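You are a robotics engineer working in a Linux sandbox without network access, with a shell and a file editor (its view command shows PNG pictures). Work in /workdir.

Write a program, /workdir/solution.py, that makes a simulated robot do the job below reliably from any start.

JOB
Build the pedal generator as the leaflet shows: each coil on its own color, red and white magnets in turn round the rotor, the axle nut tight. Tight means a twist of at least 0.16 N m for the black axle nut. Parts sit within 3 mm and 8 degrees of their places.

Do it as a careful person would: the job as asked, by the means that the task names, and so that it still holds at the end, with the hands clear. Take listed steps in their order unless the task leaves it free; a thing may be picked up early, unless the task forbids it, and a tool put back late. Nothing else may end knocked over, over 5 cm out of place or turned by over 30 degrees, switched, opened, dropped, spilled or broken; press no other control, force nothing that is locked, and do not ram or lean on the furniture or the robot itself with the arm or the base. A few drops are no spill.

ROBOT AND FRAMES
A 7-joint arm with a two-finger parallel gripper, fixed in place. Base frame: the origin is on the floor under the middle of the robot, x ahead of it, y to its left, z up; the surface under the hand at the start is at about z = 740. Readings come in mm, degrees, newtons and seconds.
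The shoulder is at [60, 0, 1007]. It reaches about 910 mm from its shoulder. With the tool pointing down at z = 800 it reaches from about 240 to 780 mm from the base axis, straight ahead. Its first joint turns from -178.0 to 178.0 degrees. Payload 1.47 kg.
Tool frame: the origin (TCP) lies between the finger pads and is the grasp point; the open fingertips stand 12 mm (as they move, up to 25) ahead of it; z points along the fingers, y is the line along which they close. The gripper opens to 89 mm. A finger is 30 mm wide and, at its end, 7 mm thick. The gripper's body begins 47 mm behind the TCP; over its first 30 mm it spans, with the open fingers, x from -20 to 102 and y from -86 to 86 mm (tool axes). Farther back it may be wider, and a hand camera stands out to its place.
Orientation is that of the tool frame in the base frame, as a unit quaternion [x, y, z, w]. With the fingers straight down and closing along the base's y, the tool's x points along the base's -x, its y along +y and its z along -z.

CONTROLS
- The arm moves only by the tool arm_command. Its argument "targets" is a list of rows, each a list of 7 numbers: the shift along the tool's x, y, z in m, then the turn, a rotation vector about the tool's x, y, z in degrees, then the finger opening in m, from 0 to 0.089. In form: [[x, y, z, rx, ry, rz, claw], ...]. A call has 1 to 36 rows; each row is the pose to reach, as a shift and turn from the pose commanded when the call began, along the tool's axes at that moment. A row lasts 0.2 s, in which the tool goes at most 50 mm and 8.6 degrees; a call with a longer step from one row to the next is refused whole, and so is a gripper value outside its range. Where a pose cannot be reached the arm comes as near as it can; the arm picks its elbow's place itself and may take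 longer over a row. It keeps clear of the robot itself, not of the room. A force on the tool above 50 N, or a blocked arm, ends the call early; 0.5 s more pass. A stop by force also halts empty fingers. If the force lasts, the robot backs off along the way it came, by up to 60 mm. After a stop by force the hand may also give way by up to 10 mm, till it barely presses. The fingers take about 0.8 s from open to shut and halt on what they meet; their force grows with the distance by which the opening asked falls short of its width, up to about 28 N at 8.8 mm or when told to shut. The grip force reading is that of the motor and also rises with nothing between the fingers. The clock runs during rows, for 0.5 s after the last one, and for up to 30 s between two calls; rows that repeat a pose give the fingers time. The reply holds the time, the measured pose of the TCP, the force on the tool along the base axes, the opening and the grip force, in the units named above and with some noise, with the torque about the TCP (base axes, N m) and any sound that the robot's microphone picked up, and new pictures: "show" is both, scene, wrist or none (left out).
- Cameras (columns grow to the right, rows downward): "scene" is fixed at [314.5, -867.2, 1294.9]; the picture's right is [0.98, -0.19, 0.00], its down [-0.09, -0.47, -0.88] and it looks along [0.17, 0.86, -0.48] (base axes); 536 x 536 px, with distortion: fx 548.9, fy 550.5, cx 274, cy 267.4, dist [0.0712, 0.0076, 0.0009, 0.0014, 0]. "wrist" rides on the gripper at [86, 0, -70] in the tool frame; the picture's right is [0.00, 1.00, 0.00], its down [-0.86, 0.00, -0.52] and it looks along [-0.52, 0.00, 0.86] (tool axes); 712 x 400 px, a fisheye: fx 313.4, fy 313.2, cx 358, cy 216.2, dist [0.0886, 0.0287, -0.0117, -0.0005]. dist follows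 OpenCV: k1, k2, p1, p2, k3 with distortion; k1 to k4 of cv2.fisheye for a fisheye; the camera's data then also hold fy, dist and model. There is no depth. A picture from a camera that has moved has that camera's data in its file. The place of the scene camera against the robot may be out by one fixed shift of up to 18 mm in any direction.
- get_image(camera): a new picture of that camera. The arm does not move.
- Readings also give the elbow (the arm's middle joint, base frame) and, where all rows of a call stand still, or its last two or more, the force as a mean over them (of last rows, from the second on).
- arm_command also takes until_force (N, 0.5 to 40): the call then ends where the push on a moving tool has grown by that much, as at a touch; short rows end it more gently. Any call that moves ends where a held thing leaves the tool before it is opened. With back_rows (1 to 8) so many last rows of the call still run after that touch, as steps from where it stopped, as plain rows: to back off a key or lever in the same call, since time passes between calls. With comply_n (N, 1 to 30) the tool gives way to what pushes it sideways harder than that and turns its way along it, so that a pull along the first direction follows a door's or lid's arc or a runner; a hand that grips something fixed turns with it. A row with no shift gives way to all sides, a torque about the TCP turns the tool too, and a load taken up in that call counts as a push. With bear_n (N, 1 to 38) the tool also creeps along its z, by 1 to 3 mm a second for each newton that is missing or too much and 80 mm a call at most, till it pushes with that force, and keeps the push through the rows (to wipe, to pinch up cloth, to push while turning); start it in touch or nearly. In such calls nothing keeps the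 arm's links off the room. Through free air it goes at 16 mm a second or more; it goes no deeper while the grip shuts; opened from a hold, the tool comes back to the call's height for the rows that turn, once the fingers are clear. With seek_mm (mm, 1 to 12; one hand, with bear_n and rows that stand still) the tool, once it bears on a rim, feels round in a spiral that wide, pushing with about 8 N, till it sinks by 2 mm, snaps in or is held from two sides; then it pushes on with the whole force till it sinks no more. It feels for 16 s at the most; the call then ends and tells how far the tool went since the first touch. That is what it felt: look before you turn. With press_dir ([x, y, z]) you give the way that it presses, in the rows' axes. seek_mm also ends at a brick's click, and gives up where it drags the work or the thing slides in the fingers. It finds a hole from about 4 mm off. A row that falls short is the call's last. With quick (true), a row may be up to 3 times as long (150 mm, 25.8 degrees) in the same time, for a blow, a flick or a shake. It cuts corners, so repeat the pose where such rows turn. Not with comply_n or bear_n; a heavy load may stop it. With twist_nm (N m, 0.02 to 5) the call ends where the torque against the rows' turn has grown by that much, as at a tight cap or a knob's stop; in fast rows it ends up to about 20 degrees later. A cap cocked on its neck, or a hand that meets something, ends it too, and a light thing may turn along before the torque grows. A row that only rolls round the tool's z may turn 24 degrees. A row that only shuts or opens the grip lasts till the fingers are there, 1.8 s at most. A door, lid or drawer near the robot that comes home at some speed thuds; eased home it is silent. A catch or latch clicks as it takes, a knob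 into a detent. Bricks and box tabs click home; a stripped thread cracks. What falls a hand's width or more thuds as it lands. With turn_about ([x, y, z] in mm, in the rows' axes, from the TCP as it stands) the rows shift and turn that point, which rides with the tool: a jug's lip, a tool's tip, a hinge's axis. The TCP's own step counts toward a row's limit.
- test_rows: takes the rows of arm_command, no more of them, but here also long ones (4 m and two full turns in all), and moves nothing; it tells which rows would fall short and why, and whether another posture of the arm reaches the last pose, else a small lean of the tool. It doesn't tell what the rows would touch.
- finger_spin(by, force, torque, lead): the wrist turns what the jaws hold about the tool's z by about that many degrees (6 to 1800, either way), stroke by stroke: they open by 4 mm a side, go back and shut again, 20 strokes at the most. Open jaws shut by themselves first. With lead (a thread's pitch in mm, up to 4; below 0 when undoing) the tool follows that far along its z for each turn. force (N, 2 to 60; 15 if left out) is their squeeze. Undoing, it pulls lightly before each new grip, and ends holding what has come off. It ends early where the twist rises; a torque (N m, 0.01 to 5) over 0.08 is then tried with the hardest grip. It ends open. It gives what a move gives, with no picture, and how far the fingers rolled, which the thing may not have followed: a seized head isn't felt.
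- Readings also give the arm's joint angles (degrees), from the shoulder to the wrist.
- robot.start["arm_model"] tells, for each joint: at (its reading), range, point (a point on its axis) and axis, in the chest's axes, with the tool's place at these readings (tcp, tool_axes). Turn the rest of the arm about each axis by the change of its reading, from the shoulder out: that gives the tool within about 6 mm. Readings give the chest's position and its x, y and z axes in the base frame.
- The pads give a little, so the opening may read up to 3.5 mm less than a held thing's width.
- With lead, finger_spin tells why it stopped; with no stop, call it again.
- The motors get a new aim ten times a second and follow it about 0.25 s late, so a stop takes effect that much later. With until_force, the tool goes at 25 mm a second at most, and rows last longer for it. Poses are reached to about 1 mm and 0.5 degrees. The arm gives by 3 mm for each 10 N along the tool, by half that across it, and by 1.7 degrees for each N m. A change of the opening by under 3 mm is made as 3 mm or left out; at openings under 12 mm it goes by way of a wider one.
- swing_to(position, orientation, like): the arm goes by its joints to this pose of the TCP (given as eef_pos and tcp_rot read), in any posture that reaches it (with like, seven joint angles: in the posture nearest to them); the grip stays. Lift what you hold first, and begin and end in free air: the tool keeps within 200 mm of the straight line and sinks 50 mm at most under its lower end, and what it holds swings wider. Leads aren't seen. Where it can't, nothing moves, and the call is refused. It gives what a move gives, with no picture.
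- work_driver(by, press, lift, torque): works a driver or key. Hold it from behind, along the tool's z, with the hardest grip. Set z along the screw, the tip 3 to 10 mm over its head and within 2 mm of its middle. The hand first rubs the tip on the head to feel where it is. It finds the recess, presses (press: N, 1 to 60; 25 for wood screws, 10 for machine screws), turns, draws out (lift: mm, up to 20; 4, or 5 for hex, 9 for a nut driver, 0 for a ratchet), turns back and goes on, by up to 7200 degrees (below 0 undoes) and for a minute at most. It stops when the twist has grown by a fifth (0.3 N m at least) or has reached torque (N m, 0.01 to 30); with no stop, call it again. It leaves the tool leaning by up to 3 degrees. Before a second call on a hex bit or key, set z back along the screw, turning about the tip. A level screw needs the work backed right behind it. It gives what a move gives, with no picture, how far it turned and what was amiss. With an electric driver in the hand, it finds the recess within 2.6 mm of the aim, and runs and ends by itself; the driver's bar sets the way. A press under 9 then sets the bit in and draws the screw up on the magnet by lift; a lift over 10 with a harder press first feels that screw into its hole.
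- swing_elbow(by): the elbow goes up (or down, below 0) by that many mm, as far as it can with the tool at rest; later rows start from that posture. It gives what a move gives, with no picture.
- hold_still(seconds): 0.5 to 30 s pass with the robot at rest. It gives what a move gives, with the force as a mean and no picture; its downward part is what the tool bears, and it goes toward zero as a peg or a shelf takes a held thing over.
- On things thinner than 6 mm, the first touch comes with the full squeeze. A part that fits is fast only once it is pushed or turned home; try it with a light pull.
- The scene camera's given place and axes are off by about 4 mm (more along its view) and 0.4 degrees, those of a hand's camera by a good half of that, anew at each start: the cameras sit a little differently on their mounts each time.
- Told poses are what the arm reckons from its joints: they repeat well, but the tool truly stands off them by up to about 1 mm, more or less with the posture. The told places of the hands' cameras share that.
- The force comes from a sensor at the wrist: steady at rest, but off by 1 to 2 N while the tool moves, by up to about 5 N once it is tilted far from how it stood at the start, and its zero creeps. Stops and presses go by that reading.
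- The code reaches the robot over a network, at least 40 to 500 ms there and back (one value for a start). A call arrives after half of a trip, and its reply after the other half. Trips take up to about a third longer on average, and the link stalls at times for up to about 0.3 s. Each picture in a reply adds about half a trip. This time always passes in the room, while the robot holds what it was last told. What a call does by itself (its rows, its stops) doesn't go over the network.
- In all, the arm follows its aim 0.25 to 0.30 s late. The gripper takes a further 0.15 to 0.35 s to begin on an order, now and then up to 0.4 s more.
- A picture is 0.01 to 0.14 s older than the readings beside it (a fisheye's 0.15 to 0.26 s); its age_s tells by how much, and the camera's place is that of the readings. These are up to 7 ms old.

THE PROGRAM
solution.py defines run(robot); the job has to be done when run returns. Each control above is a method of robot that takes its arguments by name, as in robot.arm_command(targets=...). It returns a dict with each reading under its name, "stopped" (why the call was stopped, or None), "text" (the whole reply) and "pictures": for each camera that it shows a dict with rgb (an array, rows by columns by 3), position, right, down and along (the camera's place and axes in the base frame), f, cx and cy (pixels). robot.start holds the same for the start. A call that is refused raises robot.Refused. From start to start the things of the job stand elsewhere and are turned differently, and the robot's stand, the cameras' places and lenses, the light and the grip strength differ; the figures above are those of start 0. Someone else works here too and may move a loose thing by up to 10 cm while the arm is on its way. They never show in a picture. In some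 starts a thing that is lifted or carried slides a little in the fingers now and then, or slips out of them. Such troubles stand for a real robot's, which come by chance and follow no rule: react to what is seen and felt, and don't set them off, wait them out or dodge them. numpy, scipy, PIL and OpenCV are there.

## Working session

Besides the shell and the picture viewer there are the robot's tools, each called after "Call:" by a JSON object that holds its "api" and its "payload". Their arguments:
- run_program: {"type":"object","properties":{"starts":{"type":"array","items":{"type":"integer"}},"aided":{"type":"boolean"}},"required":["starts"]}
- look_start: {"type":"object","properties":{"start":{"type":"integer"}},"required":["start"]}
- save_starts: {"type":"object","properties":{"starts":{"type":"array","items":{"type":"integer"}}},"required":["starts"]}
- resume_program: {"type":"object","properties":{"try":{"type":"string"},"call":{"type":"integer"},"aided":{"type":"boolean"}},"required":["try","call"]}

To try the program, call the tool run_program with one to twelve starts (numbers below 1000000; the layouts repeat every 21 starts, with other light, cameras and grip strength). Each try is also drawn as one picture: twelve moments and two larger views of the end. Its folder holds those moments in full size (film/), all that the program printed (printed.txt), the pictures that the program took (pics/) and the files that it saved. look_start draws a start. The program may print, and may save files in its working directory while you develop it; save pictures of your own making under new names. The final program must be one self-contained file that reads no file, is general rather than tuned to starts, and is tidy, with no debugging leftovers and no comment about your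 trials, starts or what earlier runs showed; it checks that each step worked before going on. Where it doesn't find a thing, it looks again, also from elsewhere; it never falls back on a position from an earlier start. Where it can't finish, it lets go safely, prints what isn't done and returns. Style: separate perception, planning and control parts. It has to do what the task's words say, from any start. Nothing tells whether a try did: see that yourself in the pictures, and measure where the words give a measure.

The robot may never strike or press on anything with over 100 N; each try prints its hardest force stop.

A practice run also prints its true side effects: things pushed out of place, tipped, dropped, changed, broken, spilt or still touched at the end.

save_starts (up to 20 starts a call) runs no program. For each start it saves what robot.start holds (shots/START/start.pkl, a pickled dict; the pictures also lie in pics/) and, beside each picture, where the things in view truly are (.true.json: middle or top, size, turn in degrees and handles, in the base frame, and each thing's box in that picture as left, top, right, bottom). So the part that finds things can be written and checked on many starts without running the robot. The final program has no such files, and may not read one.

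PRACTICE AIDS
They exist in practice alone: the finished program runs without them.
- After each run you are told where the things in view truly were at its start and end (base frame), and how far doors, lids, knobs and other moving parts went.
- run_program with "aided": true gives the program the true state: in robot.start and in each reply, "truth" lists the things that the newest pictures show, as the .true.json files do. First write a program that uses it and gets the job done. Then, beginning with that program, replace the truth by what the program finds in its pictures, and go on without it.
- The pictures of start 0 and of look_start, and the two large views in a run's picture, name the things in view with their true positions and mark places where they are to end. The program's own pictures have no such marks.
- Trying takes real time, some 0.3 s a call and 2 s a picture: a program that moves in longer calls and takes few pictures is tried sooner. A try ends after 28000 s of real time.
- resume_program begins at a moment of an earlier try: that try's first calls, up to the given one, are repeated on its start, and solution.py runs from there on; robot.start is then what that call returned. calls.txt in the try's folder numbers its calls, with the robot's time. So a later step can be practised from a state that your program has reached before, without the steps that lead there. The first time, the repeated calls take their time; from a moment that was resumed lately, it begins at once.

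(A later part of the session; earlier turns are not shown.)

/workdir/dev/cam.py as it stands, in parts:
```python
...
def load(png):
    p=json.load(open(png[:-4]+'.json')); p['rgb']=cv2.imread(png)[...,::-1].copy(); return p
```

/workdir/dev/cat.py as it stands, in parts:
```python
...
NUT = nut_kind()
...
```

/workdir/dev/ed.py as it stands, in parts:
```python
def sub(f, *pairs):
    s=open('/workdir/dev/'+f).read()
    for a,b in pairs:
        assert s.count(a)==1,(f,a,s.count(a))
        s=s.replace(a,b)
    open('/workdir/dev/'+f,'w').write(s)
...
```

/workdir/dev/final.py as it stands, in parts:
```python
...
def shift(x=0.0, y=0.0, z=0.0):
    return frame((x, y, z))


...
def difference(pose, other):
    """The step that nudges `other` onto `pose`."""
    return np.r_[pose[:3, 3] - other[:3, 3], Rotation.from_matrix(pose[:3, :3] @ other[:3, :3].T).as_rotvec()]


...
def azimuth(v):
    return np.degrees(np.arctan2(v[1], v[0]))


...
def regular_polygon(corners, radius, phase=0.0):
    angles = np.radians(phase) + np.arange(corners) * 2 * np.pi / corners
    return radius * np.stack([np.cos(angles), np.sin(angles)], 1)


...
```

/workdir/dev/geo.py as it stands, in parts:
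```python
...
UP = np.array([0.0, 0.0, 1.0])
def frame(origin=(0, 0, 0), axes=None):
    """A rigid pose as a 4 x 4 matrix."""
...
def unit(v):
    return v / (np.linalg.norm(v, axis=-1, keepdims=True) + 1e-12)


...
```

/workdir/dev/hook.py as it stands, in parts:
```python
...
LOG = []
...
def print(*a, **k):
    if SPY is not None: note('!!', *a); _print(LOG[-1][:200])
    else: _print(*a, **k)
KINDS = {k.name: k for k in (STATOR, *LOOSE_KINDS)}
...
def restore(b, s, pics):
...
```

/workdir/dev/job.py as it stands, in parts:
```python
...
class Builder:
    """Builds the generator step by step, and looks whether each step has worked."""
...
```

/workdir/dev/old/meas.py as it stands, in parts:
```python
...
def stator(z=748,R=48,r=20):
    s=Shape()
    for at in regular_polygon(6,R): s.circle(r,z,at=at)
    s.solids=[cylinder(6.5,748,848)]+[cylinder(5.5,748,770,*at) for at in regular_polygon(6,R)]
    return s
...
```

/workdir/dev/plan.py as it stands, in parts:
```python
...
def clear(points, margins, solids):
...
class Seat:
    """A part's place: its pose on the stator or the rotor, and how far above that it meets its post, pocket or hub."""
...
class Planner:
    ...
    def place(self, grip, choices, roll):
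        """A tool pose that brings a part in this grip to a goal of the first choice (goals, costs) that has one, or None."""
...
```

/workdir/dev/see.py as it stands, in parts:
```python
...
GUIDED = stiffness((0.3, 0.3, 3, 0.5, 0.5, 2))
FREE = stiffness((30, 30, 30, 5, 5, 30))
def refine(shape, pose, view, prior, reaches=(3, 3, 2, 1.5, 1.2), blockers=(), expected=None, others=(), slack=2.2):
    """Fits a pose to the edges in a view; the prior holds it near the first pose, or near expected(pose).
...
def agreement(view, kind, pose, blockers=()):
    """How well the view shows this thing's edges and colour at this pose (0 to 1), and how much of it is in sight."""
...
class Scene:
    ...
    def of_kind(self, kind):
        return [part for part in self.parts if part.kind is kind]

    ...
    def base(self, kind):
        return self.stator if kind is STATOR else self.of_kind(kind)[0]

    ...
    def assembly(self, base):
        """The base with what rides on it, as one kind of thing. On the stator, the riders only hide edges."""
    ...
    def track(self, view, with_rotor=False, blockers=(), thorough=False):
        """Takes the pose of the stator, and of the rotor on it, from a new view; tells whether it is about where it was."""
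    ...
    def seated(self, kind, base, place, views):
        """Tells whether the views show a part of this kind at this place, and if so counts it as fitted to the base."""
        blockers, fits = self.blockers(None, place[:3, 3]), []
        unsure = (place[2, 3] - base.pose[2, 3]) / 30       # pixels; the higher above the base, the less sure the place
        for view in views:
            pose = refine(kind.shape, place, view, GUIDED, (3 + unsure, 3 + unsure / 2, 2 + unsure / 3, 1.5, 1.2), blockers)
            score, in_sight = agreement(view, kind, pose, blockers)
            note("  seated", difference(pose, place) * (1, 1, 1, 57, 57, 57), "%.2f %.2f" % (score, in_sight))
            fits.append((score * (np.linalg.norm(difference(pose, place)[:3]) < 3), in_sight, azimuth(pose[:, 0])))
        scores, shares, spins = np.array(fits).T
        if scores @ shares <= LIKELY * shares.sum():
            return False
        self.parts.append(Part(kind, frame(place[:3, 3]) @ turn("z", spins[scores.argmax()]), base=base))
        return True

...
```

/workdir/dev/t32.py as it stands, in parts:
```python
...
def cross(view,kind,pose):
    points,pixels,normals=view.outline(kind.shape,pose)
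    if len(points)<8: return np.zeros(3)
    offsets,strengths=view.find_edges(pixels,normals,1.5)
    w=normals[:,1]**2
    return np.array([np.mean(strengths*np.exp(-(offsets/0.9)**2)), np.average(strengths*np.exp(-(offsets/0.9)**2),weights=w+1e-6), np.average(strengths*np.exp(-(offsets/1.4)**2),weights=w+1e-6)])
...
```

```bash
cd /workdir/dev; sed -n 250,318p see.py; cat lg.py; cat t48.py; cat hook.py r1.py
```

```text
        self.points = np.dstack([x, y, np.full(x.shape, z)])
        self.pixels = [view.project(self.points).astype(np.float32) for view in views]
        self.weights = [view.shows(self.points) * (400 / np.linalg.norm(self.points - view.eye, axis=-1)) ** 2 for view in views]
        self.cover = sum(self.weights)

    def share(self, colour):
        seen = sum(view.sample(view.colours[colour], pixels) * weights
                   for view, pixels, weights in zip(self.views, self.pixels, self.weights))
        return np.float32(seen / (self.cover + 0.1))

    def outside(self, solids, margin):
        free = np.ones(self.cover.shape, bool)
        for solid in solids:
            reach = np.linalg.norm(solid.half) + margin
            first, last = np.int32(np.maximum((solid.pose[:2, 3] - self.low + [[-reach], [reach]]) / 2, 0))
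            near = slice(first[0], last[0] + 1), slice(first[1], last[1] + 1)
            free[near] &= solid.distance(np.minimum(self.points[near], (np.inf, np.inf, solid.pose[2, 3]))) > margin
        return free

    def blobs(self, mask, least_area):
        """The points of each connected patch of the mask that covers at least this area, the largest first."""
        mask = cv2.morphologyEx(np.uint8(mask), cv2.MORPH_OPEN, np.ones((3, 3)))
        _, labels, stats, _ = cv2.connectedComponentsWithStats(mask)
        areas = 4 * stats[:, cv2.CC_STAT_AREA]
        return [self.points[labels == k][:, :2] for k in np.argsort(-areas) if k and areas[k] > least_area]

    def gatherings(self, colours, size):
        """The two spots where all these colours come together most within about this size."""
        response = np.prod([cv2.GaussianBlur(self.share(colour), (0, 0), size / 4) for colour in colours], 0)
        spots = []
        while len(spots) < 2 and response.max() > 0:
            cell = np.unravel_index(response.argmax(), response.shape)
            spots.append(self.points[cell])
            cv2.circle(response, cell[::-1], int(size / 2), 0, -1)
        return spots

    def peaks(self, kind, allowed=True):
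        """Spots where the kind's colour gathers in about its size, the clearest and best seen first."""
        share, size = self.share(kind.colour) * allowed, kind.radius / 2
        inner, outer = (cv2.blur(cv2.blur(share, (n, n)), (n // 2 | 1,) * 2) for n in (int(1.5 * size) | 1, int(3.5 * size) | 1))
        peaks, response = [], np.float32((inner - outer) * allowed)
        while len(peaks) < 60 and response.max() > 0.05:
            cell = np.unravel_index(response.argmax(), response.shape)
            peaks.append((response[cell] * self.cover[cell] / (self.cover[cell] + 3), cell))
            cv2.circle(response, cell[::-1], int(0.65 * kind.radius) + 3, 0, -1)
        return [self.points[cell] for _, cell in sorted(peaks, reverse=True)[:kind.count + 8]]


def box_round(points, top):
    (x, y), (length, width), angle = cv2.minAreaRect(np.float32(points))
    corner = np.array([length / 2 + 1, width / 2 + 1])
    return box((*-corner, TABLE - 20), (*corner, top)).moved(shift(x, y) @ turn("z", angle))


def leaflet_solid(points, stator):
    """The leaflet on its stand, from the straight foot of the white patch that it makes on the map."""
    towards, best = azimuth(points.mean(0) - stator[:2]), (0,)
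    for bearing in towards + np.arange(-45, 45, 0.5):
        depth = points @ turn("z", bearing)[:2, 0]
        rise = np.convolve(np.bincount(np.int32(depth - depth.min())), np.r_[np.ones(5), -np.ones(5)])
        best = max(best, (rise.max(), bearing, depth.min() + rise.argmax() - 5))
    _, bearing, foot = best
    depth, across = (points @ turn("z", bearing)[:2, :2]).T
    across = across[(depth > foot) & (depth < foot + 25)]
    base = turn("z", bearing) @ shift(foot, 0, TABLE) @ turn("y", 28)
    return box((0, across.min() - 5, -150), (300, across.max() + 5, 330)).moved(base)


class Scene:
from data import *
def loadlog(run):
    L=pickle.load(open(glob.glob(f'/workdir/runs/{run}*/log.pkl')[0],'rb')); b=Builder(type('R',(),dict(start=L['start']))); last=list(L['snaps'].values())[-1]
    restore(b,dict(last,nviews=len(L['pics'])),L['pics']); return b,L
def over(v,items,c,w=200,size=600):
    k=size/w; M=np.array([[k,0,size/2-k*c[0]],[0,k,size/2-k*c[1]]]); im=cv2.warpAffine(v.rgb,M,(size,size),flags=cv2.INTER_CUBIC)
    for i,(kind,pose) in enumerate(items):
        for p in v.outline(kind.shape,pose)[1]: cv2.circle(im,tuple(np.round(M@[*p,1]).astype(int)),1,[(255,0,255),(0,255,255),(255,255,0)][i%3],-1)
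    return im
from lg import *
L=pickle.load(open('/workdir/runs/047_start81/log.pkl','rb')); s=L['snaps']['20']; b=Builder(type('R',(),dict(start=L['start']))); restore(b,s,L['pics']); sc=b.scene
print(difference(sc.correction,np.eye(4))*(1,1,1,57,57,57))
nut=sc.of_kind(NUT)[0]; sc.parts.remove(nut)
k0=[k for k,name,*_ in L['hands'] if name=='nut'][0]; ims=[]
def tile(sc,v):
    sc.track(v); place=sc.stator.pose@shift(z=PLATE-TABLE+SLEEVE.height+HUB_TOP+9); bl=sc.blockers(None,place[:3,3])
    pose=refine(NUT.shape,place,v,GUIDED,blockers=bl); pts,pix,nor=v.outline(NUT.shape,pose,bl); off,st=v.find_edges(pix,nor,1.5); e=np.mean(st*np.exp(-(off/.9)**2))
    col=v.sample(v.colours['black'],v.project(carry(pose,NUT.inwards(pts)))).mean(); c=v.project(Part(NUT,place).centre)
    a=over(v,[],c,110,330); o=over(v,[(NUT,pose)],c,110,330); cv2.putText(a,'e %.2f c %.2f'%(e,col),(2,16),0,0.6,(255,0,0),2); return np.vstack([a,o])
for k in range(k0+1,k0+5): ims.append(tile(sc,sc.views[k]))
for run in ('043_start46',):
    L=pickle.load(open(f'/workdir/runs/{run}/log.pkl','rb')); s=L['snaps']['20']; b=Builder(type('R',(),dict(start=L['start']))); restore(b,s,L['pics']); sc=b.scene; sc.parts.remove(sc.of_kind(NUT)[0]); ims.append(tile(sc,sc.views[-1]))
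cv2.imwrite('three.png',np.hstack(ims)[...,::-1])
# ---- dev harness
import pickle, time, traceback, os
np.set_printoptions(suppress=True, precision=2, linewidth=200)
class Spy:
    def __init__(self, robot): self.r, self.start, self.n, self.t, self.truths = robot, robot.start, 0, 0, {}
    def __getattr__(self, name):
        if name == 'Refused': return self.r.Refused
        def call(**k):
            r = getattr(self.r, name)(**k); self.n += 1; self.t = r.get('time_s', getattr(self, 't', 0))
            if r.get('stopped') and r['stopped'][15:45] not in SEEN: SEEN.add(r['stopped'][15:45]); note('STOP:', r['stopped'])
            if r.get('pictures') and r.get('truth'): self.truths[self.n] = r['truth']
            return r
        return call
SPY = None; SEEN = set()
LOG = []
def note(*a):
    line = ' '.join(map(str, ['%d %.0f' % (getattr(SPY, 'n', 0), getattr(SPY, 't', 0)), *[np.round(x, 2) if isinstance(x, np.ndarray) or (isinstance(x, list) and x and isinstance(x[0], float)) else x for x in a]]))
    LOG.append(line)
    if os.environ.get('V'): _print(line)
_print = print
def print(*a, **k):
    if SPY is not None: note('!!', *a); _print(LOG[-1][:200])
    else: _print(*a, **k)
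KINDS = {k.name: k for k in (STATOR, *LOOSE_KINDS)}
def snap(b):
    sc = b.scene; P = lambda p: p and (p.kind.name, p.pose.copy(), p.since, p.base and p.base.kind.name)
    return dict(n=SPY.n if SPY else 0, stator=P(sc.stator), parts=[P(p) for p in sc.parts], held=P(b.held), grip=b.grip and (b.grip.tool, b.grip.width, b.grip.cost), solids=[[(s.pose, s.half) for s in l] for l in (sc.boards, sc.fixtures)],
                edge=sc.table_edge, corr=sc.correction, nviews=len(sc.views), claw=b.arm.claw)
def restore(b, s, pics):
    sc = b.scene; P = lambda p: p and Part(KINDS[p[0]], *p[1:])
    sc.stator, sc.parts, b.held, b.grip = P(s['stator']), [P(p) for p in s['parts']], P(s['held']), s.get('grip') and Grip(*s['grip'])
    for p in sc.parts:
        if p.base is True: p.base = 'stator' if p.kind in (*COILS.values(), SLEEVE, ROTOR) else 'rotor'
        p.base = (sc.stator if p.base == 'stator' else sc.of_kind(ROTOR)[0]) if p.base else None
    sc.boards, sc.fixtures = [[Solid(*x) for x in l] for l in s['solids']]; sc.table_edge, sc.correction, b.arm.claw = s['edge'], s['corr'], s['claw']
    sc.views = []; b.first_grip = b.grip
    for p in pics[:s['nviews']]: sc.add(View(*p))
_init = View.__init__
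def _keep(self, *a): self.raw = a; _init(self, *a)
View.__init__ = _keep
_fih = Builder.fit_in_hand
HANDS = []
def _fih2(self, view, **k):
    before = self.arm.pose @ invert(self.grip.tool); _fih(self, view, **k); T = self.arm.reading.get('truth'); true = None
    if T and self.held:
        c = self.held.centre; t = min(T, key=lambda t: np.linalg.norm(np.array(t['centre']) - c)); true = (np.array(t['centre']), t.get('tilt'))
        R = self.arm.pose[:3, :3]; note('    truth-before', (true[0] - Part(self.held.kind, before).centre) @ R, 'truth-fit', (true[0] - c) @ R, t['name'], t.get('tilt'), '%.0f' % self.held.tilt)
    if self.held: HANDS.append((len(self.scene.views) - 1, self.held.kind.name, before, self.held.pose.copy(), true))
Builder.fit_in_hand = _fih2
def dev_run(robot, body, resume=None):
    global SPY
    SPY = Spy(robot); snaps = {}; L = None
    if resume:
        L = pickle.load(open(resume[0], 'rb')); SPY.start = dict(L['start'], **{k: v for k, v in robot.start.items() if k != 'arm_model'})
    b = Builder(SPY)
    if resume: restore(b, L['snaps'][resume[1]], L['pics']); SPY.n = L['snaps'][resume[1]]['n']; b.extra = L['extra']
    def mark(tag): snaps[tag] = snap(b); note('==', tag)
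    try: body(b, mark)
    except Exception: print('CRASH'); LOG.append(traceback.format_exc()); _print(traceback.format_exc(limit=-3))
    open('notes.txt', 'w').write('\n'.join(LOG) + '\n')
    pickle.dump(dict(start={k: v for k, v in SPY.start.items() if k != 'pictures'}, snaps=snaps, pics=[v.raw for v in b.scene.views], hands=HANDS, truths=SPY.truths, extra=getattr(b, 'extra', None)), open('log.pkl', 'wb'))
_run = run
def run(robot):
    def body(b, mark):
        try:
            b.survey(); seats = plan_seats(b.scene, b.shoulder); b.extra = [(s.kind.name, s.base.name, s.pose, s.entry, s.drop) for s in seats]
            for k, seat in enumerate(seats):
                mark('%d' % k); note(seat.kind.name); b.fit(seat)
            mark('20'); print('DONE')
        except Trouble as t:
            print('GAVE UP', t); mark('x')
        b.withdraw()
    dev_run(robot, body)
```

```bash
cd /workdir/dev; time python3 t48.py; time V=1 python3 t49.py 047_start81 | tail -30
```

```text
[ 2.05 -1.14  4.72 -0.08 -0.26  0.05]
0 0   stator [-0.93  3.67 -0.01] 0.71 0.62 1
0 0   seated [0. 0. 0. 0. 0. 0.] 0.00 0.00
0 0   stator [ 0.93 -3.68  0.01] 0.74 0.97 1
0 0   seated [ 0.02  0.02  0.24  0.03  0.02 -0.  ] 0.55 0.48
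0 0   stator [ 0.42 -0.06 -0.03] 0.74 0.97 1
0 0   seated [-0.   -0.03  0.21  0.02 -0.02  0.  ] 0.11 1.00
0 0   stator [-0.74 -0.41 -0.17] 0.58 0.96 1
0 0   seated [-0.2   0.18  2.84 -0.14 -0.09 -0.  ] 0.21 1.00
0 0   stator [ 0.1  -0.24 -0.01] 0.58 1.00 1
0 0   seated [-0.26  0.11  3.27 -0.07 -0.12 -0.03] 0.25 1.00
0 0   stator [0.43 0.4  0.17] 0.71 1.00 1
0 0   seated [ 0.05  0.    1.01 -0.01  0.03 -0.01] 0.45 1.00
0 0   stator [ 1.24  1.34 -0.04] 0.73 1.00 1
0 0   seated [ 0.18  0.1   0.46 -0.06  0.09  0.04] 0.44 1.00
047_start81  | bea A0.00>0.00- 0.56>0.55+ | nut A0.11>0.11- 0.20>0.21- 0.24>0.25- 0.45>0.45+ 0.45>0.44+
real	0m1.487s
user	0m1.475s
sys	0m0.178s

real	0m1.639s
user	0m1.713s
sys	0m0.108s
```

View /workdir/dev/three.png

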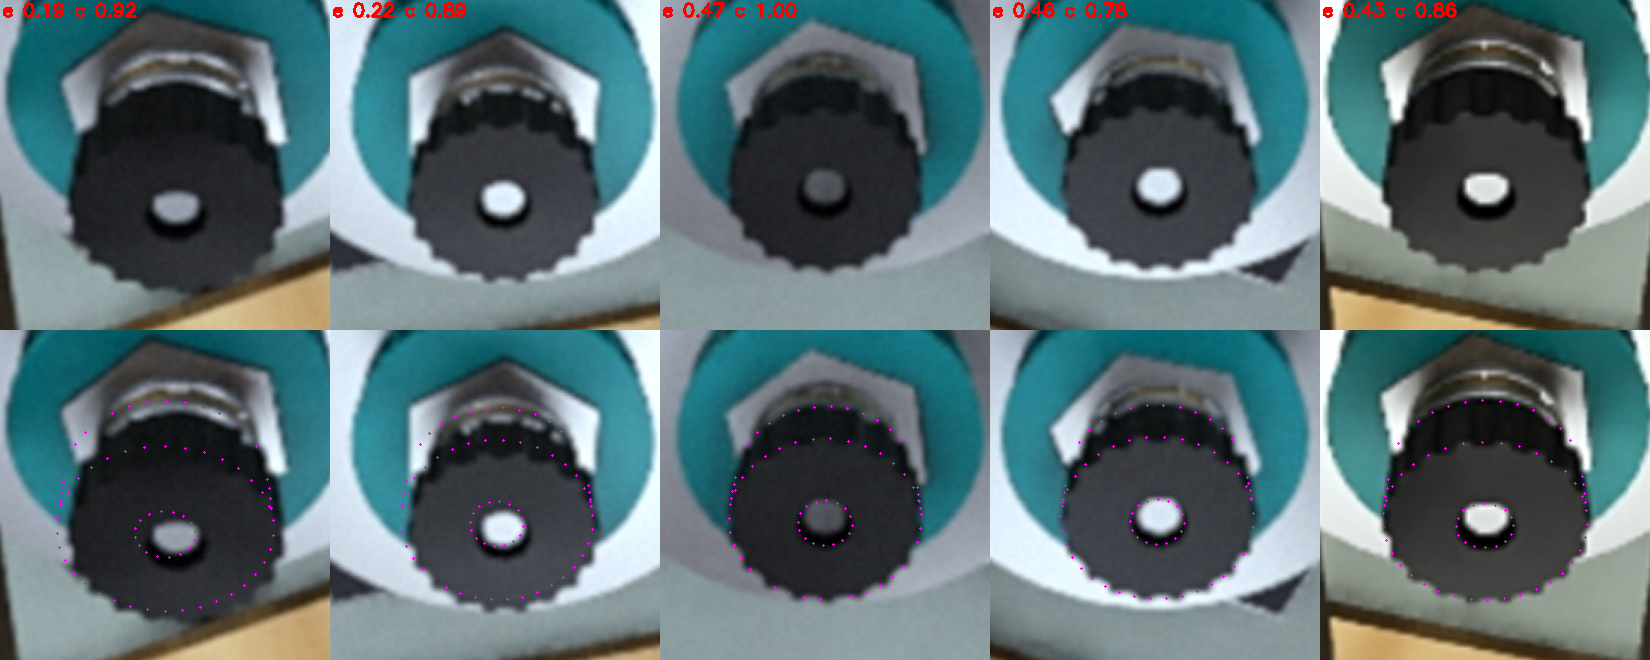

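```bash
cd /workdir/dev; cat ed.py; python3 - <<'E'
from ed import *
sub('see.py','''        unsure = (place[2, 3] - base.pose[2, 3]) / 30       # pixels; the higher above the base, the less sure the place
        for view in views:
            pose = refine(kind.shape, place, view, GUIDED, (3 + unsure, 3 + unsure / 2, 2 + unsure / 3, 1.5, 1.2), blockers)
            score, in_sight = agreement(view, kind, pose, blockers)
''','''        unsure = (place[2, 3] - base.pose[2, 3]) / 60       # the higher above the base, the farther aside a view may show it
        for view in views:
            poses = [refine(kind.shape, shift(*aside) @ place, view, GUIDED, blockers=blockers)
                     for aside in ((0, 0), *regular_polygon(6, unsure))]
            pose = max(poses, key=lambda one: agreement(view, kind, one, blockers)[0])
            score, in_sight = agreement(view, kind, pose, blockers)
''')
E
nproc; free -g | head -2; ls ../runs | grep -E '^04[0-3]' | tr '\n' ' '; time python3 t49.py 047_start81 $(ls ../runs | grep -E '^04[23]_start' | grep -v '\.' | while read r; do [ -f ../runs/$r/log.pkl ] && echo $r; done)
```

```text
def sub(f, *pairs):
    s=open('/workdir/dev/'+f).read()
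    for a,b in pairs:
        assert s.count(a)==1,(f,a,s.count(a))
        s=s.replace(a,b)
    open('/workdir/dev/'+f,'w').write(s)
def between(f,a,b,new):
    s=open('/workdir/dev/'+f).read(); assert s.count(a)==1,(a,s.count(a)); i=s.index(a); j=s.index(b,i+1) if b else len(s)
    open('/workdir/dev/'+f,'w').write(s[:i]+new+s[j:])
2
               total        used        free      shared  buff/cache   available
Mem:               3           0           2           0           1           3
040_start44 040_start47 041_start48 041_start49 041_start51 041_start52 042_start53 042_start55 042_start56 042_start58 042_start61 042_start62 043_start45 043_start46 043_start63 043_start71 043_start72 043_start75 043_start78 043_start80 047_start81  | bea A0.00>0.00- 0.56>0.55+ | nut A0.11>0.11- 0.20>0.21- 0.24>0.25- 0.45>0.45+ 0.45>0.44+
043_start45  edge 120 | gre 0.58>0.58+ | sle 0.56>0.55+ | rot 0.58>0.59+ | red 0.60>0.60+ | whi 0.62>0.62+ | cov 0.44>0.44+ | pul 0.55>0.55+ | bea A0.15>0.15- 0.50>0.50+ | nut A0.09>0.10- 0.47>0.47+
043_start46  edge 166 | gre 0.63>0.63+ | sle 0.62>0.62+ | rot 0.70>0.70+ | red 0.61>0.59+ | whi 0.83>0.83+ | cov 0.54>0.54+ | pul 0.71>0.70+ | bea A0.11>0.11- 0.58>0.57+ | nut A0.14>0.14- 0.43>0.43+
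043_start63  edge 116 | gre 0.64>0.63+ | sle 0.61>0.61+ | rot 0.72>0.71+ | red 0.65>0.65+ | whi 0.75>0.75+ | cov 0.52>0.52+ | pul 0.68>0.68+ | bea A0.09>0.10- 0.53>0.53+ | nut A0.09>0.09- 0.52>0.52+
043_start71  edge 188 | yel 0.62>0.62+ | sle 0.58>0.58+ | rot 0.62>0.62+ | red 0.62>0.63+ | whi 0.72>0.72+ | cov 0.49>0.49+ | pul 0.64>0.64+ | bea A0.13>0.10- 0.45>0.45+ | nut A0.07>0.07- 0.48>0.48+
043_start72  edge 127 | gre 0.53>0.52+ | sle 0.56>0.56+ | rot 0.58>0.58+ | red 0.53>0.53+ | whi 0.57>0.57+ | cov 0.39>0.39+ | pul 0.57>0.57+ | bea A0.16>0.17- 0.39>0.40+ 0.48>0.49+ 0.34>0.35+ 0.45>0.43+ | nut A0.13>0.13- 0.47>0.47+
043_start75  edge 104 | gre 0.57>0.57+ | sle 0.55>0.55+ | rot 0.64>0.64+ | red 0.61>0.62+ | whi 0.68>0.68+ | cov 0.54>0.54+ | pul 0.61>0.61+ | bea A0.08>0.08- 0.55>0.56+ | nut A0.11>0.11- 0.17>0.36- 0.28>0.43- 0.47>0.46- 0.51>0.51-
043_start78  edge 133 | gre 0.59>0.59+ | sle 0.55>0.56+ | rot 0.67>0.67+ | red 0.61>0.61+ | whi 0.67>0.67+ | cov 0.45>0.45+ | pul 0.63>0.64+ | bea A0.14>0.13- 0.45>0.45+ | nut A0.11>0.11- 0.52>0.52+
043_start80  edge 138 | gre 0.63>0.63+ | sle 0.57>0.57+ | rot 0.66>0.66+ | red 0.61>0.61+ | whi 0.71>0.71+ | cov 0.48>0.48+ | pul 0.57>0.57+ | bea A0.14>0.14- 0.40>0.40+ | nut A0.09>0.11- 0.48>0.48+Traceback (most recent call last):
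  File "<stdin>", line 2, in <module>
  File "/workdir/dev/ed.py", line 3, in sub
    for a,b in pairs:
        ^^^
ValueError: too many values to unpack (expected 2)

real	0m19.934s
user	0m19.627s
sys	0m0.427s
```

```bash
cd /workdir/dev; python3 - <<'E'
from ed import *
sub('see.py',('''        unsure = (place[2, 3] - base.pose[2, 3]) / 30       # pixels; the higher above the base, the less sure the place
        for view in views:
            pose = refine(kind.shape, place, view, GUIDED, (3 + unsure, 3 + unsure / 2, 2 + unsure / 3, 1.5, 1.2), blockers)
            score, in_sight = agreement(view, kind, pose, blockers)
''','''        unsure = (place[2, 3] - base.pose[2, 3]) / 60       # the higher above the base, the farther aside a view may show it
        for view in views:
            poses = [refine(kind.shape, shift(*aside) @ place, view, GUIDED, blockers=blockers)
                     for aside in ((0, 0), *regular_polygon(6, unsure))]
            pose = max(poses, key=lambda one: agreement(view, kind, one, blockers)[0])
            score, in_sight = agreement(view, kind, pose, blockers)
'''))
E
time python3 t49.py 047_start81 $(ls ../runs | grep -E '^043_start' | grep -v '\.' | while read r; do [ -f ../runs/$r/log.pkl ] && echo $r; done); V=1 python3 t49.py 047_start81 043_start75 | grep seated | cut -c1-80 | (head -7; echo; tail -5)
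```

```text
047_start81  | bea A0.00>0.00- 0.56>0.62+ | nut A0.11>0.19- 0.20>0.46+ 0.24>0.49+ 0.45>0.45- 0.45>0.45+
043_start45  edge 120 | gre 0.58>0.58+ | sle 0.56>0.56+ | rot 0.58>0.59+ | red 0.60>0.60+ | whi 0.62>0.63+ | cov 0.44>0.45+ | pul 0.55>0.59+ | bea A0.15>0.19- 0.50>0.50+ | nut A0.09>0.12- 0.47>0.47+
043_start46  edge 166 | gre 0.63>0.64+ | sle 0.62>0.63+ | rot 0.70>0.70+ | red 0.61>0.61+ | whi 0.83>0.83+ | cov 0.54>0.54+ | pul 0.71>0.72+ | bea A0.11>0.14- 0.58>0.58+ | nut A0.14>0.15- 0.43>0.51+
043_start63  edge 116 | gre 0.64>0.65+ | sle 0.61>0.63+ | rot 0.72>0.72+ | red 0.65>0.66+ | whi 0.75>0.76+ | cov 0.52>0.55+ | pul 0.68>0.70+ | bea A0.09>0.16- 0.53>0.61+ | nut A0.09>0.13- 0.52>0.52+
043_start71  edge 188 | yel 0.62>0.62+ | sle 0.58>0.59+ | rot 0.62>0.62+ | red 0.62>0.64+ | whi 0.72>0.73+ | cov 0.49>0.50+ | pul 0.64>0.66+ | bea A0.13>0.17- 0.45>0.54+ | nut A0.07>0.13- 0.48>0.48+
043_start72  edge 127 | gre 0.53>0.54+ | sle 0.56>0.57+ | rot 0.58>0.58+ | red 0.53>0.54+ | whi 0.57>0.58+ | cov 0.39>0.42+ | pul 0.57>0.61+ | bea A0.16>0.23- 0.39>0.51+ 0.48>0.52+ 0.34>0.45+ 0.45>0.55- | nut A0.13>0.13- 0.47>0.47+
043_start75  edge 104 | gre 0.57>0.60+ | sle 0.55>0.56+ | rot 0.64>0.64+ | red 0.61>0.63+ | whi 0.68>0.69+ | cov 0.54>0.54+ | pul 0.61>0.64+ | bea A0.08>0.10- 0.55>0.55+ | nut A0.11>0.18- 0.17>0.27- 0.28>0.47- 0.47>0.47- 0.51>0.53+
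043_start78  edge 133 | gre 0.59>0.60+ | sle 0.55>0.57+ | rot 0.67>0.67+ | red 0.61>0.62+ | whi 0.67>0.67+ | cov 0.45>0.50+ | pul 0.63>0.64+ | bea A0.14>0.18- 0.45>0.53+ | nut A0.11>0.18- 0.52>0.52+
043_start80  edge 138 | gre 0.63>0.64+ | sle 0.57>0.59+ | rot 0.66>0.66+ | red 0.61>0.62+ | whi 0.71>0.71+ | cov 0.48>0.50+ | pul 0.57>0.63+ | bea A0.14>0.18- 0.40>0.54+ | nut A0.09>0.13- 0.48>0.52+
0 0   seated [0. 0. 0. 0. 0. 0.] 0.00 0.00
0 0   seated [ 1.33  0.25  2.1  -0.05 -0.02  0.  ] 0.62 0.77
0 0   seated [ 1.59  0.08 -1.09 -0.04 -0.01 -0.01] 0.19 0.92
0 0   seated [-0.89  1.47  2.42 -0.06 -0.03  0.02] 0.46 1.00
0 0   seated [-0.83  1.47  2.34 -0.1  -0.   -0.03] 0.49 1.00
0 0   seated [ 1.48  0.06  3.06 -0.02 -0.09  0.  ] 0.45 1.00
0 0   seated [ 0.18  0.09  0.46 -0.05  0.09  0.05] 0.45 1.00

real	0m26.950s
user	0m26.697s
sys	0m0.438s
```

```bash
cd /workdir/dev; python3 - <<'E'
from ed import *
sub('see.py',('''            pose = max(poses, key=lambda one: agreement(view, kind, one, blockers)[0])
            score, in_sight = agreement(view, kind, pose, blockers)
''','''            poses = [one for one in poses if np.linalg.norm(difference(one, place)[:3]) < 3] or [place]
            pose = max(poses, key=lambda one: agreement(view, kind, one, blockers)[0])
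            score, in_sight = agreement(view, kind, pose, blockers)
'''),('''fits.append((score * (np.linalg.norm(difference(pose, place)[:3]) < 3), in_sight, azimuth(pose[:, 0])))''','''fits.append((score, in_sight, azimuth(pose[:, 0])))'''))
E
time python3 t49.py 047_start81 $(ls ../runs | grep -E '^043_start' | grep -v '\.' | while read r; do [ -f ../runs/$r/log.pkl ] && echo $r; done); cat t23.py; ls ../runs/*/log.pkl | wc -l
```

```text
047_start81  | bea A0.00>0.00- 0.56>0.62+ | nut A0.11>0.19- 0.20>0.46+ 0.24>0.49+ 0.45>0.45+ 0.45>0.45+
043_start45  edge 120 | gre 0.58>0.58+ | sle 0.56>0.56+ | rot 0.58>0.59+ | red 0.60>0.60+ | whi 0.62>0.63+ | cov 0.44>0.45+ | pul 0.55>0.59+ | bea A0.15>0.19- 0.50>0.50+ | nut A0.09>0.12- 0.47>0.47+
043_start46  edge 166 | gre 0.63>0.64+ | sle 0.62>0.63+ | rot 0.70>0.70+ | red 0.61>0.61+ | whi 0.83>0.83+ | cov 0.54>0.54+ | pul 0.71>0.72+ | bea A0.11>0.14- 0.58>0.58+ | nut A0.14>0.15- 0.43>0.51+
043_start63  edge 116 | gre 0.64>0.65+ | sle 0.61>0.63+ | rot 0.72>0.72+ | red 0.65>0.66+ | whi 0.75>0.76+ | cov 0.52>0.55+ | pul 0.68>0.70+ | bea A0.09>0.16- 0.53>0.61+ | nut A0.09>0.13- 0.52>0.52+
043_start71  edge 188 | yel 0.62>0.62+ | sle 0.58>0.59+ | rot 0.62>0.62+ | red 0.62>0.64+ | whi 0.72>0.73+ | cov 0.49>0.50+ | pul 0.64>0.66+ | bea A0.13>0.17- 0.45>0.54+ | nut A0.07>0.13- 0.48>0.48+
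043_start72  edge 127 | gre 0.53>0.54+ | sle 0.56>0.57+ | rot 0.58>0.58+ | red 0.53>0.54+ | whi 0.57>0.58+ | cov 0.39>0.42+ | pul 0.57>0.61+ | bea A0.16>0.23- 0.39>0.51+ 0.48>0.52+ 0.34>0.45+ 0.45>0.45+ | nut A0.13>0.13- 0.47>0.47+
043_start75  edge 104 | gre 0.57>0.60+ | sle 0.55>0.56+ | rot 0.64>0.64+ | red 0.61>0.63+ | whi 0.68>0.69+ | cov 0.54>0.54+ | pul 0.61>0.64+ | bea A0.08>0.10- 0.55>0.55+ | nut A0.11>0.18- 0.17>0.27- 0.28>0.36+ 0.47>0.43+ 0.51>0.53+
043_start78  edge 133 | gre 0.59>0.60+ | sle 0.55>0.57+ | rot 0.67>0.67+ | red 0.61>0.62+ | whi 0.67>0.67+ | cov 0.45>0.50+ | pul 0.63>0.64+ | bea A0.14>0.18- 0.45>0.53+ | nut A0.11>0.18- 0.52>0.52+
043_start80  edge 138 | gre 0.63>0.64+ | sle 0.57>0.59+ | rot 0.66>0.66+ | red 0.61>0.62+ | whi 0.71>0.71+ | cov 0.48>0.50+ | pul 0.57>0.63+ | bea A0.14>0.18- 0.40>0.54+ | nut A0.09>0.13- 0.48>0.52+
from lg import *
# survey regression on the logged full runs
for run in sys.argv[1:]:
    L=pickle.load(open('log37.pkl' if run=='037' else glob.glob(f'/workdir/runs/{run}*/log.pkl')[0],'rb')); s=list(L['snaps'].values())[0]
    b=Builder(type('R',(),dict(start=L['start']))); restore(b,s,L['pics']); sc=b.scene; old=sc.parts; sc.parts=[]; t0=time.time()
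    sc.find_parts(sc.views[-9:],*WORKSPACE); out=''
    for p in old:
        q=min(sc.of_kind(p.kind),key=lambda q:np.linalg.norm(q.centre-p.centre),default=None)
        if q is None: out+=' MISSING '+p.kind.name
        elif np.linalg.norm(q.centre-p.centre)>1 or abs(q.tilt-p.tilt)>3: out+=' %s %s t%.0f>%.0f'%(p.kind.name,q.centre-p.centre,p.tilt,q.tilt)
    out+=' | missing %s, bearing %s'%([k.name for k in sc.missing()],[l.split('bearing')[1] for l in LOG if 'found bearing' in l]); LOG.clear()
    print(run,'%.0fs'%(time.time()-t0),out,flush=True)
40
real	0m26.060s
user	0m25.858s
sys	0m0.335s
```

```bash
cd /workdir/dev; python3 - <<'E'
from ed import *
sub('see.py',('''            poses = [refine(kind.shape, shift(*aside) @ place, view, GUIDED, blockers=blockers)
                     for aside in ((0, 0), *regular_polygon(6, unsure))]
            poses = [one for one in poses if np.linalg.norm(difference(one, place)[:3]) < 3] or [place]
            pose = max(poses, key=lambda one: agreement(view, kind, one, blockers)[0])
            score, in_sight = agreement(view, kind, pose, blockers)
''','''            aside = unsure * unit(np.cross(view.eye - place[:3, 3], UP))
            poses = [refine(kind.shape, frame(side * aside) @ place, view, GUIDED, blockers=blockers) for side in (0, 1, -1)]
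            pose = max(poses, key=lambda one: agreement(view, kind, one, blockers)[0])
            score, in_sight = agreement(view, kind, pose, blockers)
'''),('''fits.append((score, in_sight, azimuth(pose[:, 0])))''','''fits.append((score * (abs(pose[2, 3] - place[2, 3]) < 3), in_sight, azimuth(pose[:, 0])))'''))
E
grep -n "def unit" -A3 geo.py
time python3 t49.py 047_start81 $(ls ../runs | grep -E '^043_start' | grep -v '\.' | while read r; do [ -f ../runs/$r/log.pkl ] && echo $r; done); V=1 python3 t49.py 047_start81 043_start75 | grep seated | cut -c1-80 | (head -7); V=1 python3 t49.py 043_start75 | grep seated | cut -c1-80 | tail -5
```

```text
43:def unit(v):
44-    return v / (np.linalg.norm(v, axis=-1, keepdims=True) + 1e-12)
45-
46-
047_start81  | bea A0.00>0.00- 0.56>0.56+ | nut A0.11>0.13- 0.20>0.23- 0.24>0.28- 0.45>0.45+ 0.45>0.45+
043_start45  edge 120 | gre 0.58>0.58+ | sle 0.56>0.56+ | rot 0.58>0.58+ | red 0.60>0.60+ | whi 0.62>0.63+ | cov 0.44>0.44+ | pul 0.55>0.56+ | bea A0.15>0.15- 0.50>0.50+ | nut A0.09>0.13- 0.47>0.47+
043_start46  edge 166 | gre 0.63>0.63+ | sle 0.62>0.62+ | rot 0.70>0.70+ | red 0.61>0.61+ | whi 0.83>0.83+ | cov 0.54>0.54+ | pul 0.71>0.71+ | bea A0.11>0.13- 0.58>0.58+ | nut A0.14>0.14- 0.43>0.43+
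043_start63  edge 116 | gre 0.64>0.64+ | sle 0.61>0.61+ | rot 0.72>0.72+ | red 0.65>0.65+ | whi 0.75>0.75+ | cov 0.52>0.52+ | pul 0.68>0.68+ | bea A0.09>0.16- 0.53>0.53+ | nut A0.09>0.12- 0.52>0.52+
043_start71  edge 188 | yel 0.62>0.62+ | sle 0.58>0.58+ | rot 0.62>0.62+ | red 0.62>0.64+ | whi 0.72>0.73+ | cov 0.49>0.49+ | pul 0.64>0.65+ | bea A0.13>0.13- 0.45>0.45+ | nut A0.07>0.10- 0.48>0.48+
043_start72  edge 127 | gre 0.53>0.53+ | sle 0.56>0.57+ | rot 0.58>0.58+ | red 0.53>0.54+ | whi 0.57>0.58+ | cov 0.39>0.40+ | pul 0.57>0.58+ | bea A0.16>0.16- 0.39>0.39+ 0.48>0.48+ 0.34>0.34+ 0.45>0.45+ | nut A0.13>0.13- 0.47>0.47+
043_start75  edge 104 | gre 0.57>0.57+ | sle 0.55>0.56+ | rot 0.64>0.64+ | red 0.61>0.62+ | whi 0.68>0.69+ | cov 0.54>0.54+ | pul 0.61>0.61+ | bea A0.08>0.10- 0.55>0.55+ | nut A0.11>0.13- 0.17>0.17- 0.28>0.28- 0.47>0.47- 0.51>0.51-
043_start78  edge 133 | gre 0.59>0.60+ | sle 0.55>0.55+ | rot 0.67>0.67+ | red 0.61>0.63+ | whi 0.67>0.67+ | cov 0.45>0.45+ | pul 0.63>0.64+ | bea A0.14>0.14- 0.45>0.45+ | nut A0.11>0.14- 0.52>0.52+
043_start80  edge 138 | gre 0.63>0.63+ | sle 0.57>0.59+ | rot 0.66>0.66+ | red 0.61>0.61+ | whi 0.71>0.71+ | cov 0.48>0.50+ | pul 0.57>0.60+ | bea A0.14>0.14- 0.40>0.40+ | nut A0.09>0.12- 0.48>0.48+
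0 0   seated [0. 0. 0. 0. 0. 0.] 0.00 0.00
0 0   seated [ 0.02  0.02  0.21  0.03  0.02 -0.  ] 0.56 0.48
0 0   seated [ 0.41 -1.47 -1.58 -0.06  0.    0.  ] 0.13 0.88
0 0   seated [-1.33  0.84 -0.02 -0.01  0.01  0.03] 0.23 1.00
0 0   seated [-1.4   0.46  0.42  0.03  0.08  0.01] 0.28 1.00
0 0   seated [ 0.05  0.    1.04 -0.01  0.04 -0.01] 0.45 1.00
0 0   seated [ 0.18  0.09  0.46 -0.05  0.09  0.05] 0.45 1.00
0 0   seated [ 1.37  0.84  0.39 -0.    0.01 -0.01] 0.13 1.00
0 0   seated [ 0.05  0.06  0.18 -0.03  0.02  0.01] 0.17 1.00
0 0   seated [-0.14  0.23 -3.03 -0.15 -0.08  0.04] 0.28 0.77
0 0   seated [-0.02  0.03  3.66 -0.06 -0.03 -0.06] 0.47 1.00
0 0   seated [-0.01 -0.1   3.36  0.17 -0.08  0.01] 0.51 1.00
real	0m22.754s
user	0m22.495s
sys	0m0.341s
```

```bash
cd /workdir/dev; ls ../runs/*/log.pkl | cut -d/ -f3 | tr '\n' ' '; echo; time python3 t23.py 043_start80 043_start75 043_start45 043_start46 043_start63 043_start71 043_start72 043_start78 023_start39
```

```text
006_start12 006_start7 007_start22 007_start23 007_start24 007_start25 007_start26 007_start27 007_start29 007_start30 007_start31 007_start32 008_start31 009_start31 010_start31 011_start31 013_start31 014_start31 020_start33 023_start35 023_start36 023_start37 023_start38 023_start39 023_start40 023_start41 023_start42 026_start31 029_start36 033_start54 038_start50 043_start45 043_start46 043_start63 043_start71 043_start72 043_start75 043_start78 043_start80 047_start81 
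043_start80 12s  | missing [], bearing [' [583.72  71.14 752.5 ] tilt 0 score 0.68']
043_start75 16s  | missing [], bearing [' [ 581.19 -456.62  752.5 ] tilt 0 score 0.64']
043_start45 17s  | missing [], bearing [' [717.55 108.02 750.26] tilt 31 score 0.51']
043_start46 10s  | missing [], bearing [' [601.59 119.88 752.5 ] tilt 0 score 0.73']
043_start63 10s  | missing [], bearing [' [499.87  92.89 745.1 ] tilt 3 score 0.78']
043_start71 14s  | missing [], bearing [' [557.91  15.78 752.5 ] tilt 0 score 0.56']
043_start72 13s  | missing [], bearing [' [621.06  67.37 752.5 ] tilt 0 score 0.62']
043_start78 11s  | missing [], bearing [' [587.35  53.36 749.03] tilt 23 score 0.64']
023_start39 11s  cover [ 2.42  0.61 -0.  ] t0>0 yellow coil [ 1.13 -0.4   0.  ] t0>0 red magnet [1.75 0.15 0.  ] t0>0 | missing [], bearing [' [723.81 187.32 750.02] tilt 29 score 0.43']
real	1m55.616s
user	1m52.258s
sys	0m1.388s
```

```bash
cd /workdir/dev; cat > t50.py <<'E'
from lg import *
L=pickle.load(open('/workdir/runs/047_start81/log.pkl','rb')); s=L['snaps']['20']; b=Builder(type('R',(),dict(start=L['start']))); restore(b,s,L['pics']); sc=b.scene
seat=[Seat(KINDS[k],KINDS[base],*rest) for k,base,*rest in (L['extra'])][19]
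sc.parts.remove(sc.of_kind(NUT)[0]); k0=[k for k,name,*_ in L['hands'] if name=='nut'][0]
views=sc.views[k0+2:k0+5]; sc.track(sc.views[k0+1]); sc.track(views[1],False,thorough=True); LOG.clear()
print(sc.seated(NUT,sc.stator,sc.stator.pose@seat.pose,views)); print('\n'.join(LOG))
for v in sc.views[k0+1:k0+5]:
    p=refine(sc.assembly(sc.stator).shape,sc.stator.pose,v,FREE,(6,4,3,2,1.5,1.2)); print(difference(p,sc.stator.pose)*(1,1,1,57,57,57),agreement(v,sc.assembly(sc.stator),p), v.eye)
E
python3 t50.py; grep -n -A14 "twist" ../runs/047_start81/notes.txt | head -40; grep -h "centre\|twist" ../runs/043*/notes.txt
```

```text
True
0 0   seated [-1.48  0.47 -0.36  0.02  0.02 -0.06] 0.31 1.00
0 0   seated [-0.   -0.05  0.72  0.03 -0.05  0.06] 0.47 1.00
0 0   seated [ 1.67  0.75 -0.56 -0.01  0.11 -0.02] 0.45 1.00
[-0.27 -0.28  2.16 -0.54  0.92 -0.13] (np.float64(0.718836758690186), 1.0) [506.07 -38.8  947.69]
[-0.18 -0.56  1.41 -0.48  1.57 -0.15] (np.float64(0.6776214159608478), 1.0) [526.04 -43.28 970.88]
[ 0.04 -0.09  0.48  0.34 -0.05 -0.04] (np.float64(0.7493712914276639), 1.0) [628.19  35.31 970.57]
[ 1.37  1.44  0.92  0.4   0.12 -0.07] (np.float64(0.7855925269140002), 1.0) [519.48 104.89 969.85]
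45:59 784 STOP: the twist at the wrist rose to the torque asked for
46:59 784   spin [550.2  34.5 863.6] : 85.0 strokes: 3 stopped: the twist at the wrist rose to the torque asked for
47-61 786 STOP: stopped in row 2: the torque grew by the amount asked; the commanded pose is now the measured one
48:61 786   twist True [ 0.01 -0.02 -0.07] 28.8
49-63 789   stator [-1.59 -0.48 -0.09] 0.58 0.96 1
50-63 789   seated [-0.08  0.03  0.9  -0.01 -0.05 -0.  ] 0.20 1.00
51-63 789 !! Trying again: the nut isn't seen in its place.
52-66 795   stator [0.54 0.17 0.16] 0.71 1.00 1
53-66 795   seated [-0.05  0.04  1.26 -0.02 -0.03 -0.02] 0.22 1.00
54-66 795   seated [-0.   -0.05  0.73  0.03 -0.05  0.06] 0.47 1.00
55-66 795   seated [ 0.06  0.06 -1.61 -0.03  0.02 -0.01] 0.16 1.00
56-66 795   found nut [479.76  29.82 755.84] tilt 102 score 0.56
57-67 810 refit nut [ 5.03  0.12 -0.91] tilt 102>78 score 0.75 0.50
58-69 819   at pick [ 0.18  0.1  -0.09  0.03 -0.07  0.08] [ 13.3   6.9 -11.  159.6  -9.1  -8.8   9. ]
59-70 820   grip 0.0 20.8 [-0.1 -0.3  0.3] [ 0.03 -0.01  0.02] straight False
60-71 822 !! Trying again: the fingers have not closed on the nut as they should.
61-75 830   stator [-0.09 -0.11  0.02] 0.72 1.00 1
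62-75 830   seated [-0.16  0.06  0.45 -0.05 -0.08 -0.  ] 0.21 1.00
--
217:315 1744   spin [550.6  34.1 867.5] : 1.0 strokes: 2 stopped: the twist at the wrist rose to the torque asked for
218:317 1746   twist True [-0.01 -0.03  0.01] 29.6
219-319 1749   stator [-0.3   0.12  0.01] 0.72 0.93 1
220-319 1749   seated [ 0.07  0.02  0.76 -0.01  0.06 -0.1 ] 0.45 1.00
221-319 1749 == 20
222-319 1749 !! DONE
308 685   centre [-0.54 -1.27  0.  ] 870.4
312 832 STOP: the twist at the wrist rose to the torque asked for
312 832   spin [523.6   0.1 862.7] : 133.0 strokes: 3 stopped: the twist at the wrist rose to the torque asked for
314 835   twist True [ 0.04 -0.02 -0.03] 28.9
299 619   centre [-0.05 -0.46  0.  ] 870.1
303 768 STOP: the twist at the wrist rose to the torque asked for
303 768   spin [ 689.7 -169.9  860.3] : 110.0 strokes: 3 stopped: the twist at the wrist rose to the torque asked for
305 771   twist True [ 0.08  0.01 -0.07] 29.2
276 665   centre [2.27 3.07 0.  ] 871.2
280 818 STOP: the twist at the wrist rose to the torque asked for
280 818   spin [549.3 -14.8 866.1] : 131.0 strokes: 3 stopped: the twist at the wrist rose to the torque asked for
282 821   twist True [-0.02 -0.05 -0.06] 30.0
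280 594   centre [-0.11 -0.47  0.  ] 872.2
284 744 STOP: the twist at the wrist rose to the torque asked for
284 744   spin [ 494.1 -119.6  864.5] : 133.0 strokes: 3 stopped: the twist at the wrist rose to the torque asked for
286 747   twist True [ 0.13  0.01 -0.19] 28.8
333 756   centre [1.58 1.04 0.  ] 870.4
337 908 STOP: the twist at the wrist rose to the torque asked for
337 908   spin [532.2 -47.2 860.3] : 133.0 strokes: 3 stopped: the twist at the wrist rose to the torque asked for
339 910   twist True [ 0.06 -0.12 -0.03] 28.8
325 724   centre [-2.3   0.63  0.  ] 870.8
345 862   centre [ 1.52 -1.86  0.  ] 867.0
347 934 STOP: the twist at the wrist rose to the torque asked for
347 934   spin [ 427.9 -533.4  865.5] : 1020.0 strokes: 8 stopped: the twist at the wrist rose to the torque asked for
349 937   twist True [-0.03  0.   -0.02] 28.9
350 738   centre [-0.87  0.28  0.  ] 871.8
354 888 STOP: the twist at the wrist rose to the torque asked for
354 888   spin [530.5 -63.2 862.7] : 133.0 strokes: 3 stopped: the twist at the wrist rose to the torque asked for
356 890   twist True [ 0.01 -0.02 -0.04] 29.3
342 836   centre [1.16 0.29 0.  ] 871.6
346 988 STOP: the twist at the wrist rose to the torque asked for
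346 988   spin [ 527.8 -115.2  865.1] : 132.0 strokes: 3 stopped: the twist at the wrist rose to the torque asked for
348 991   twist True [ 0.   -0.07 -0.05] 28.8
```

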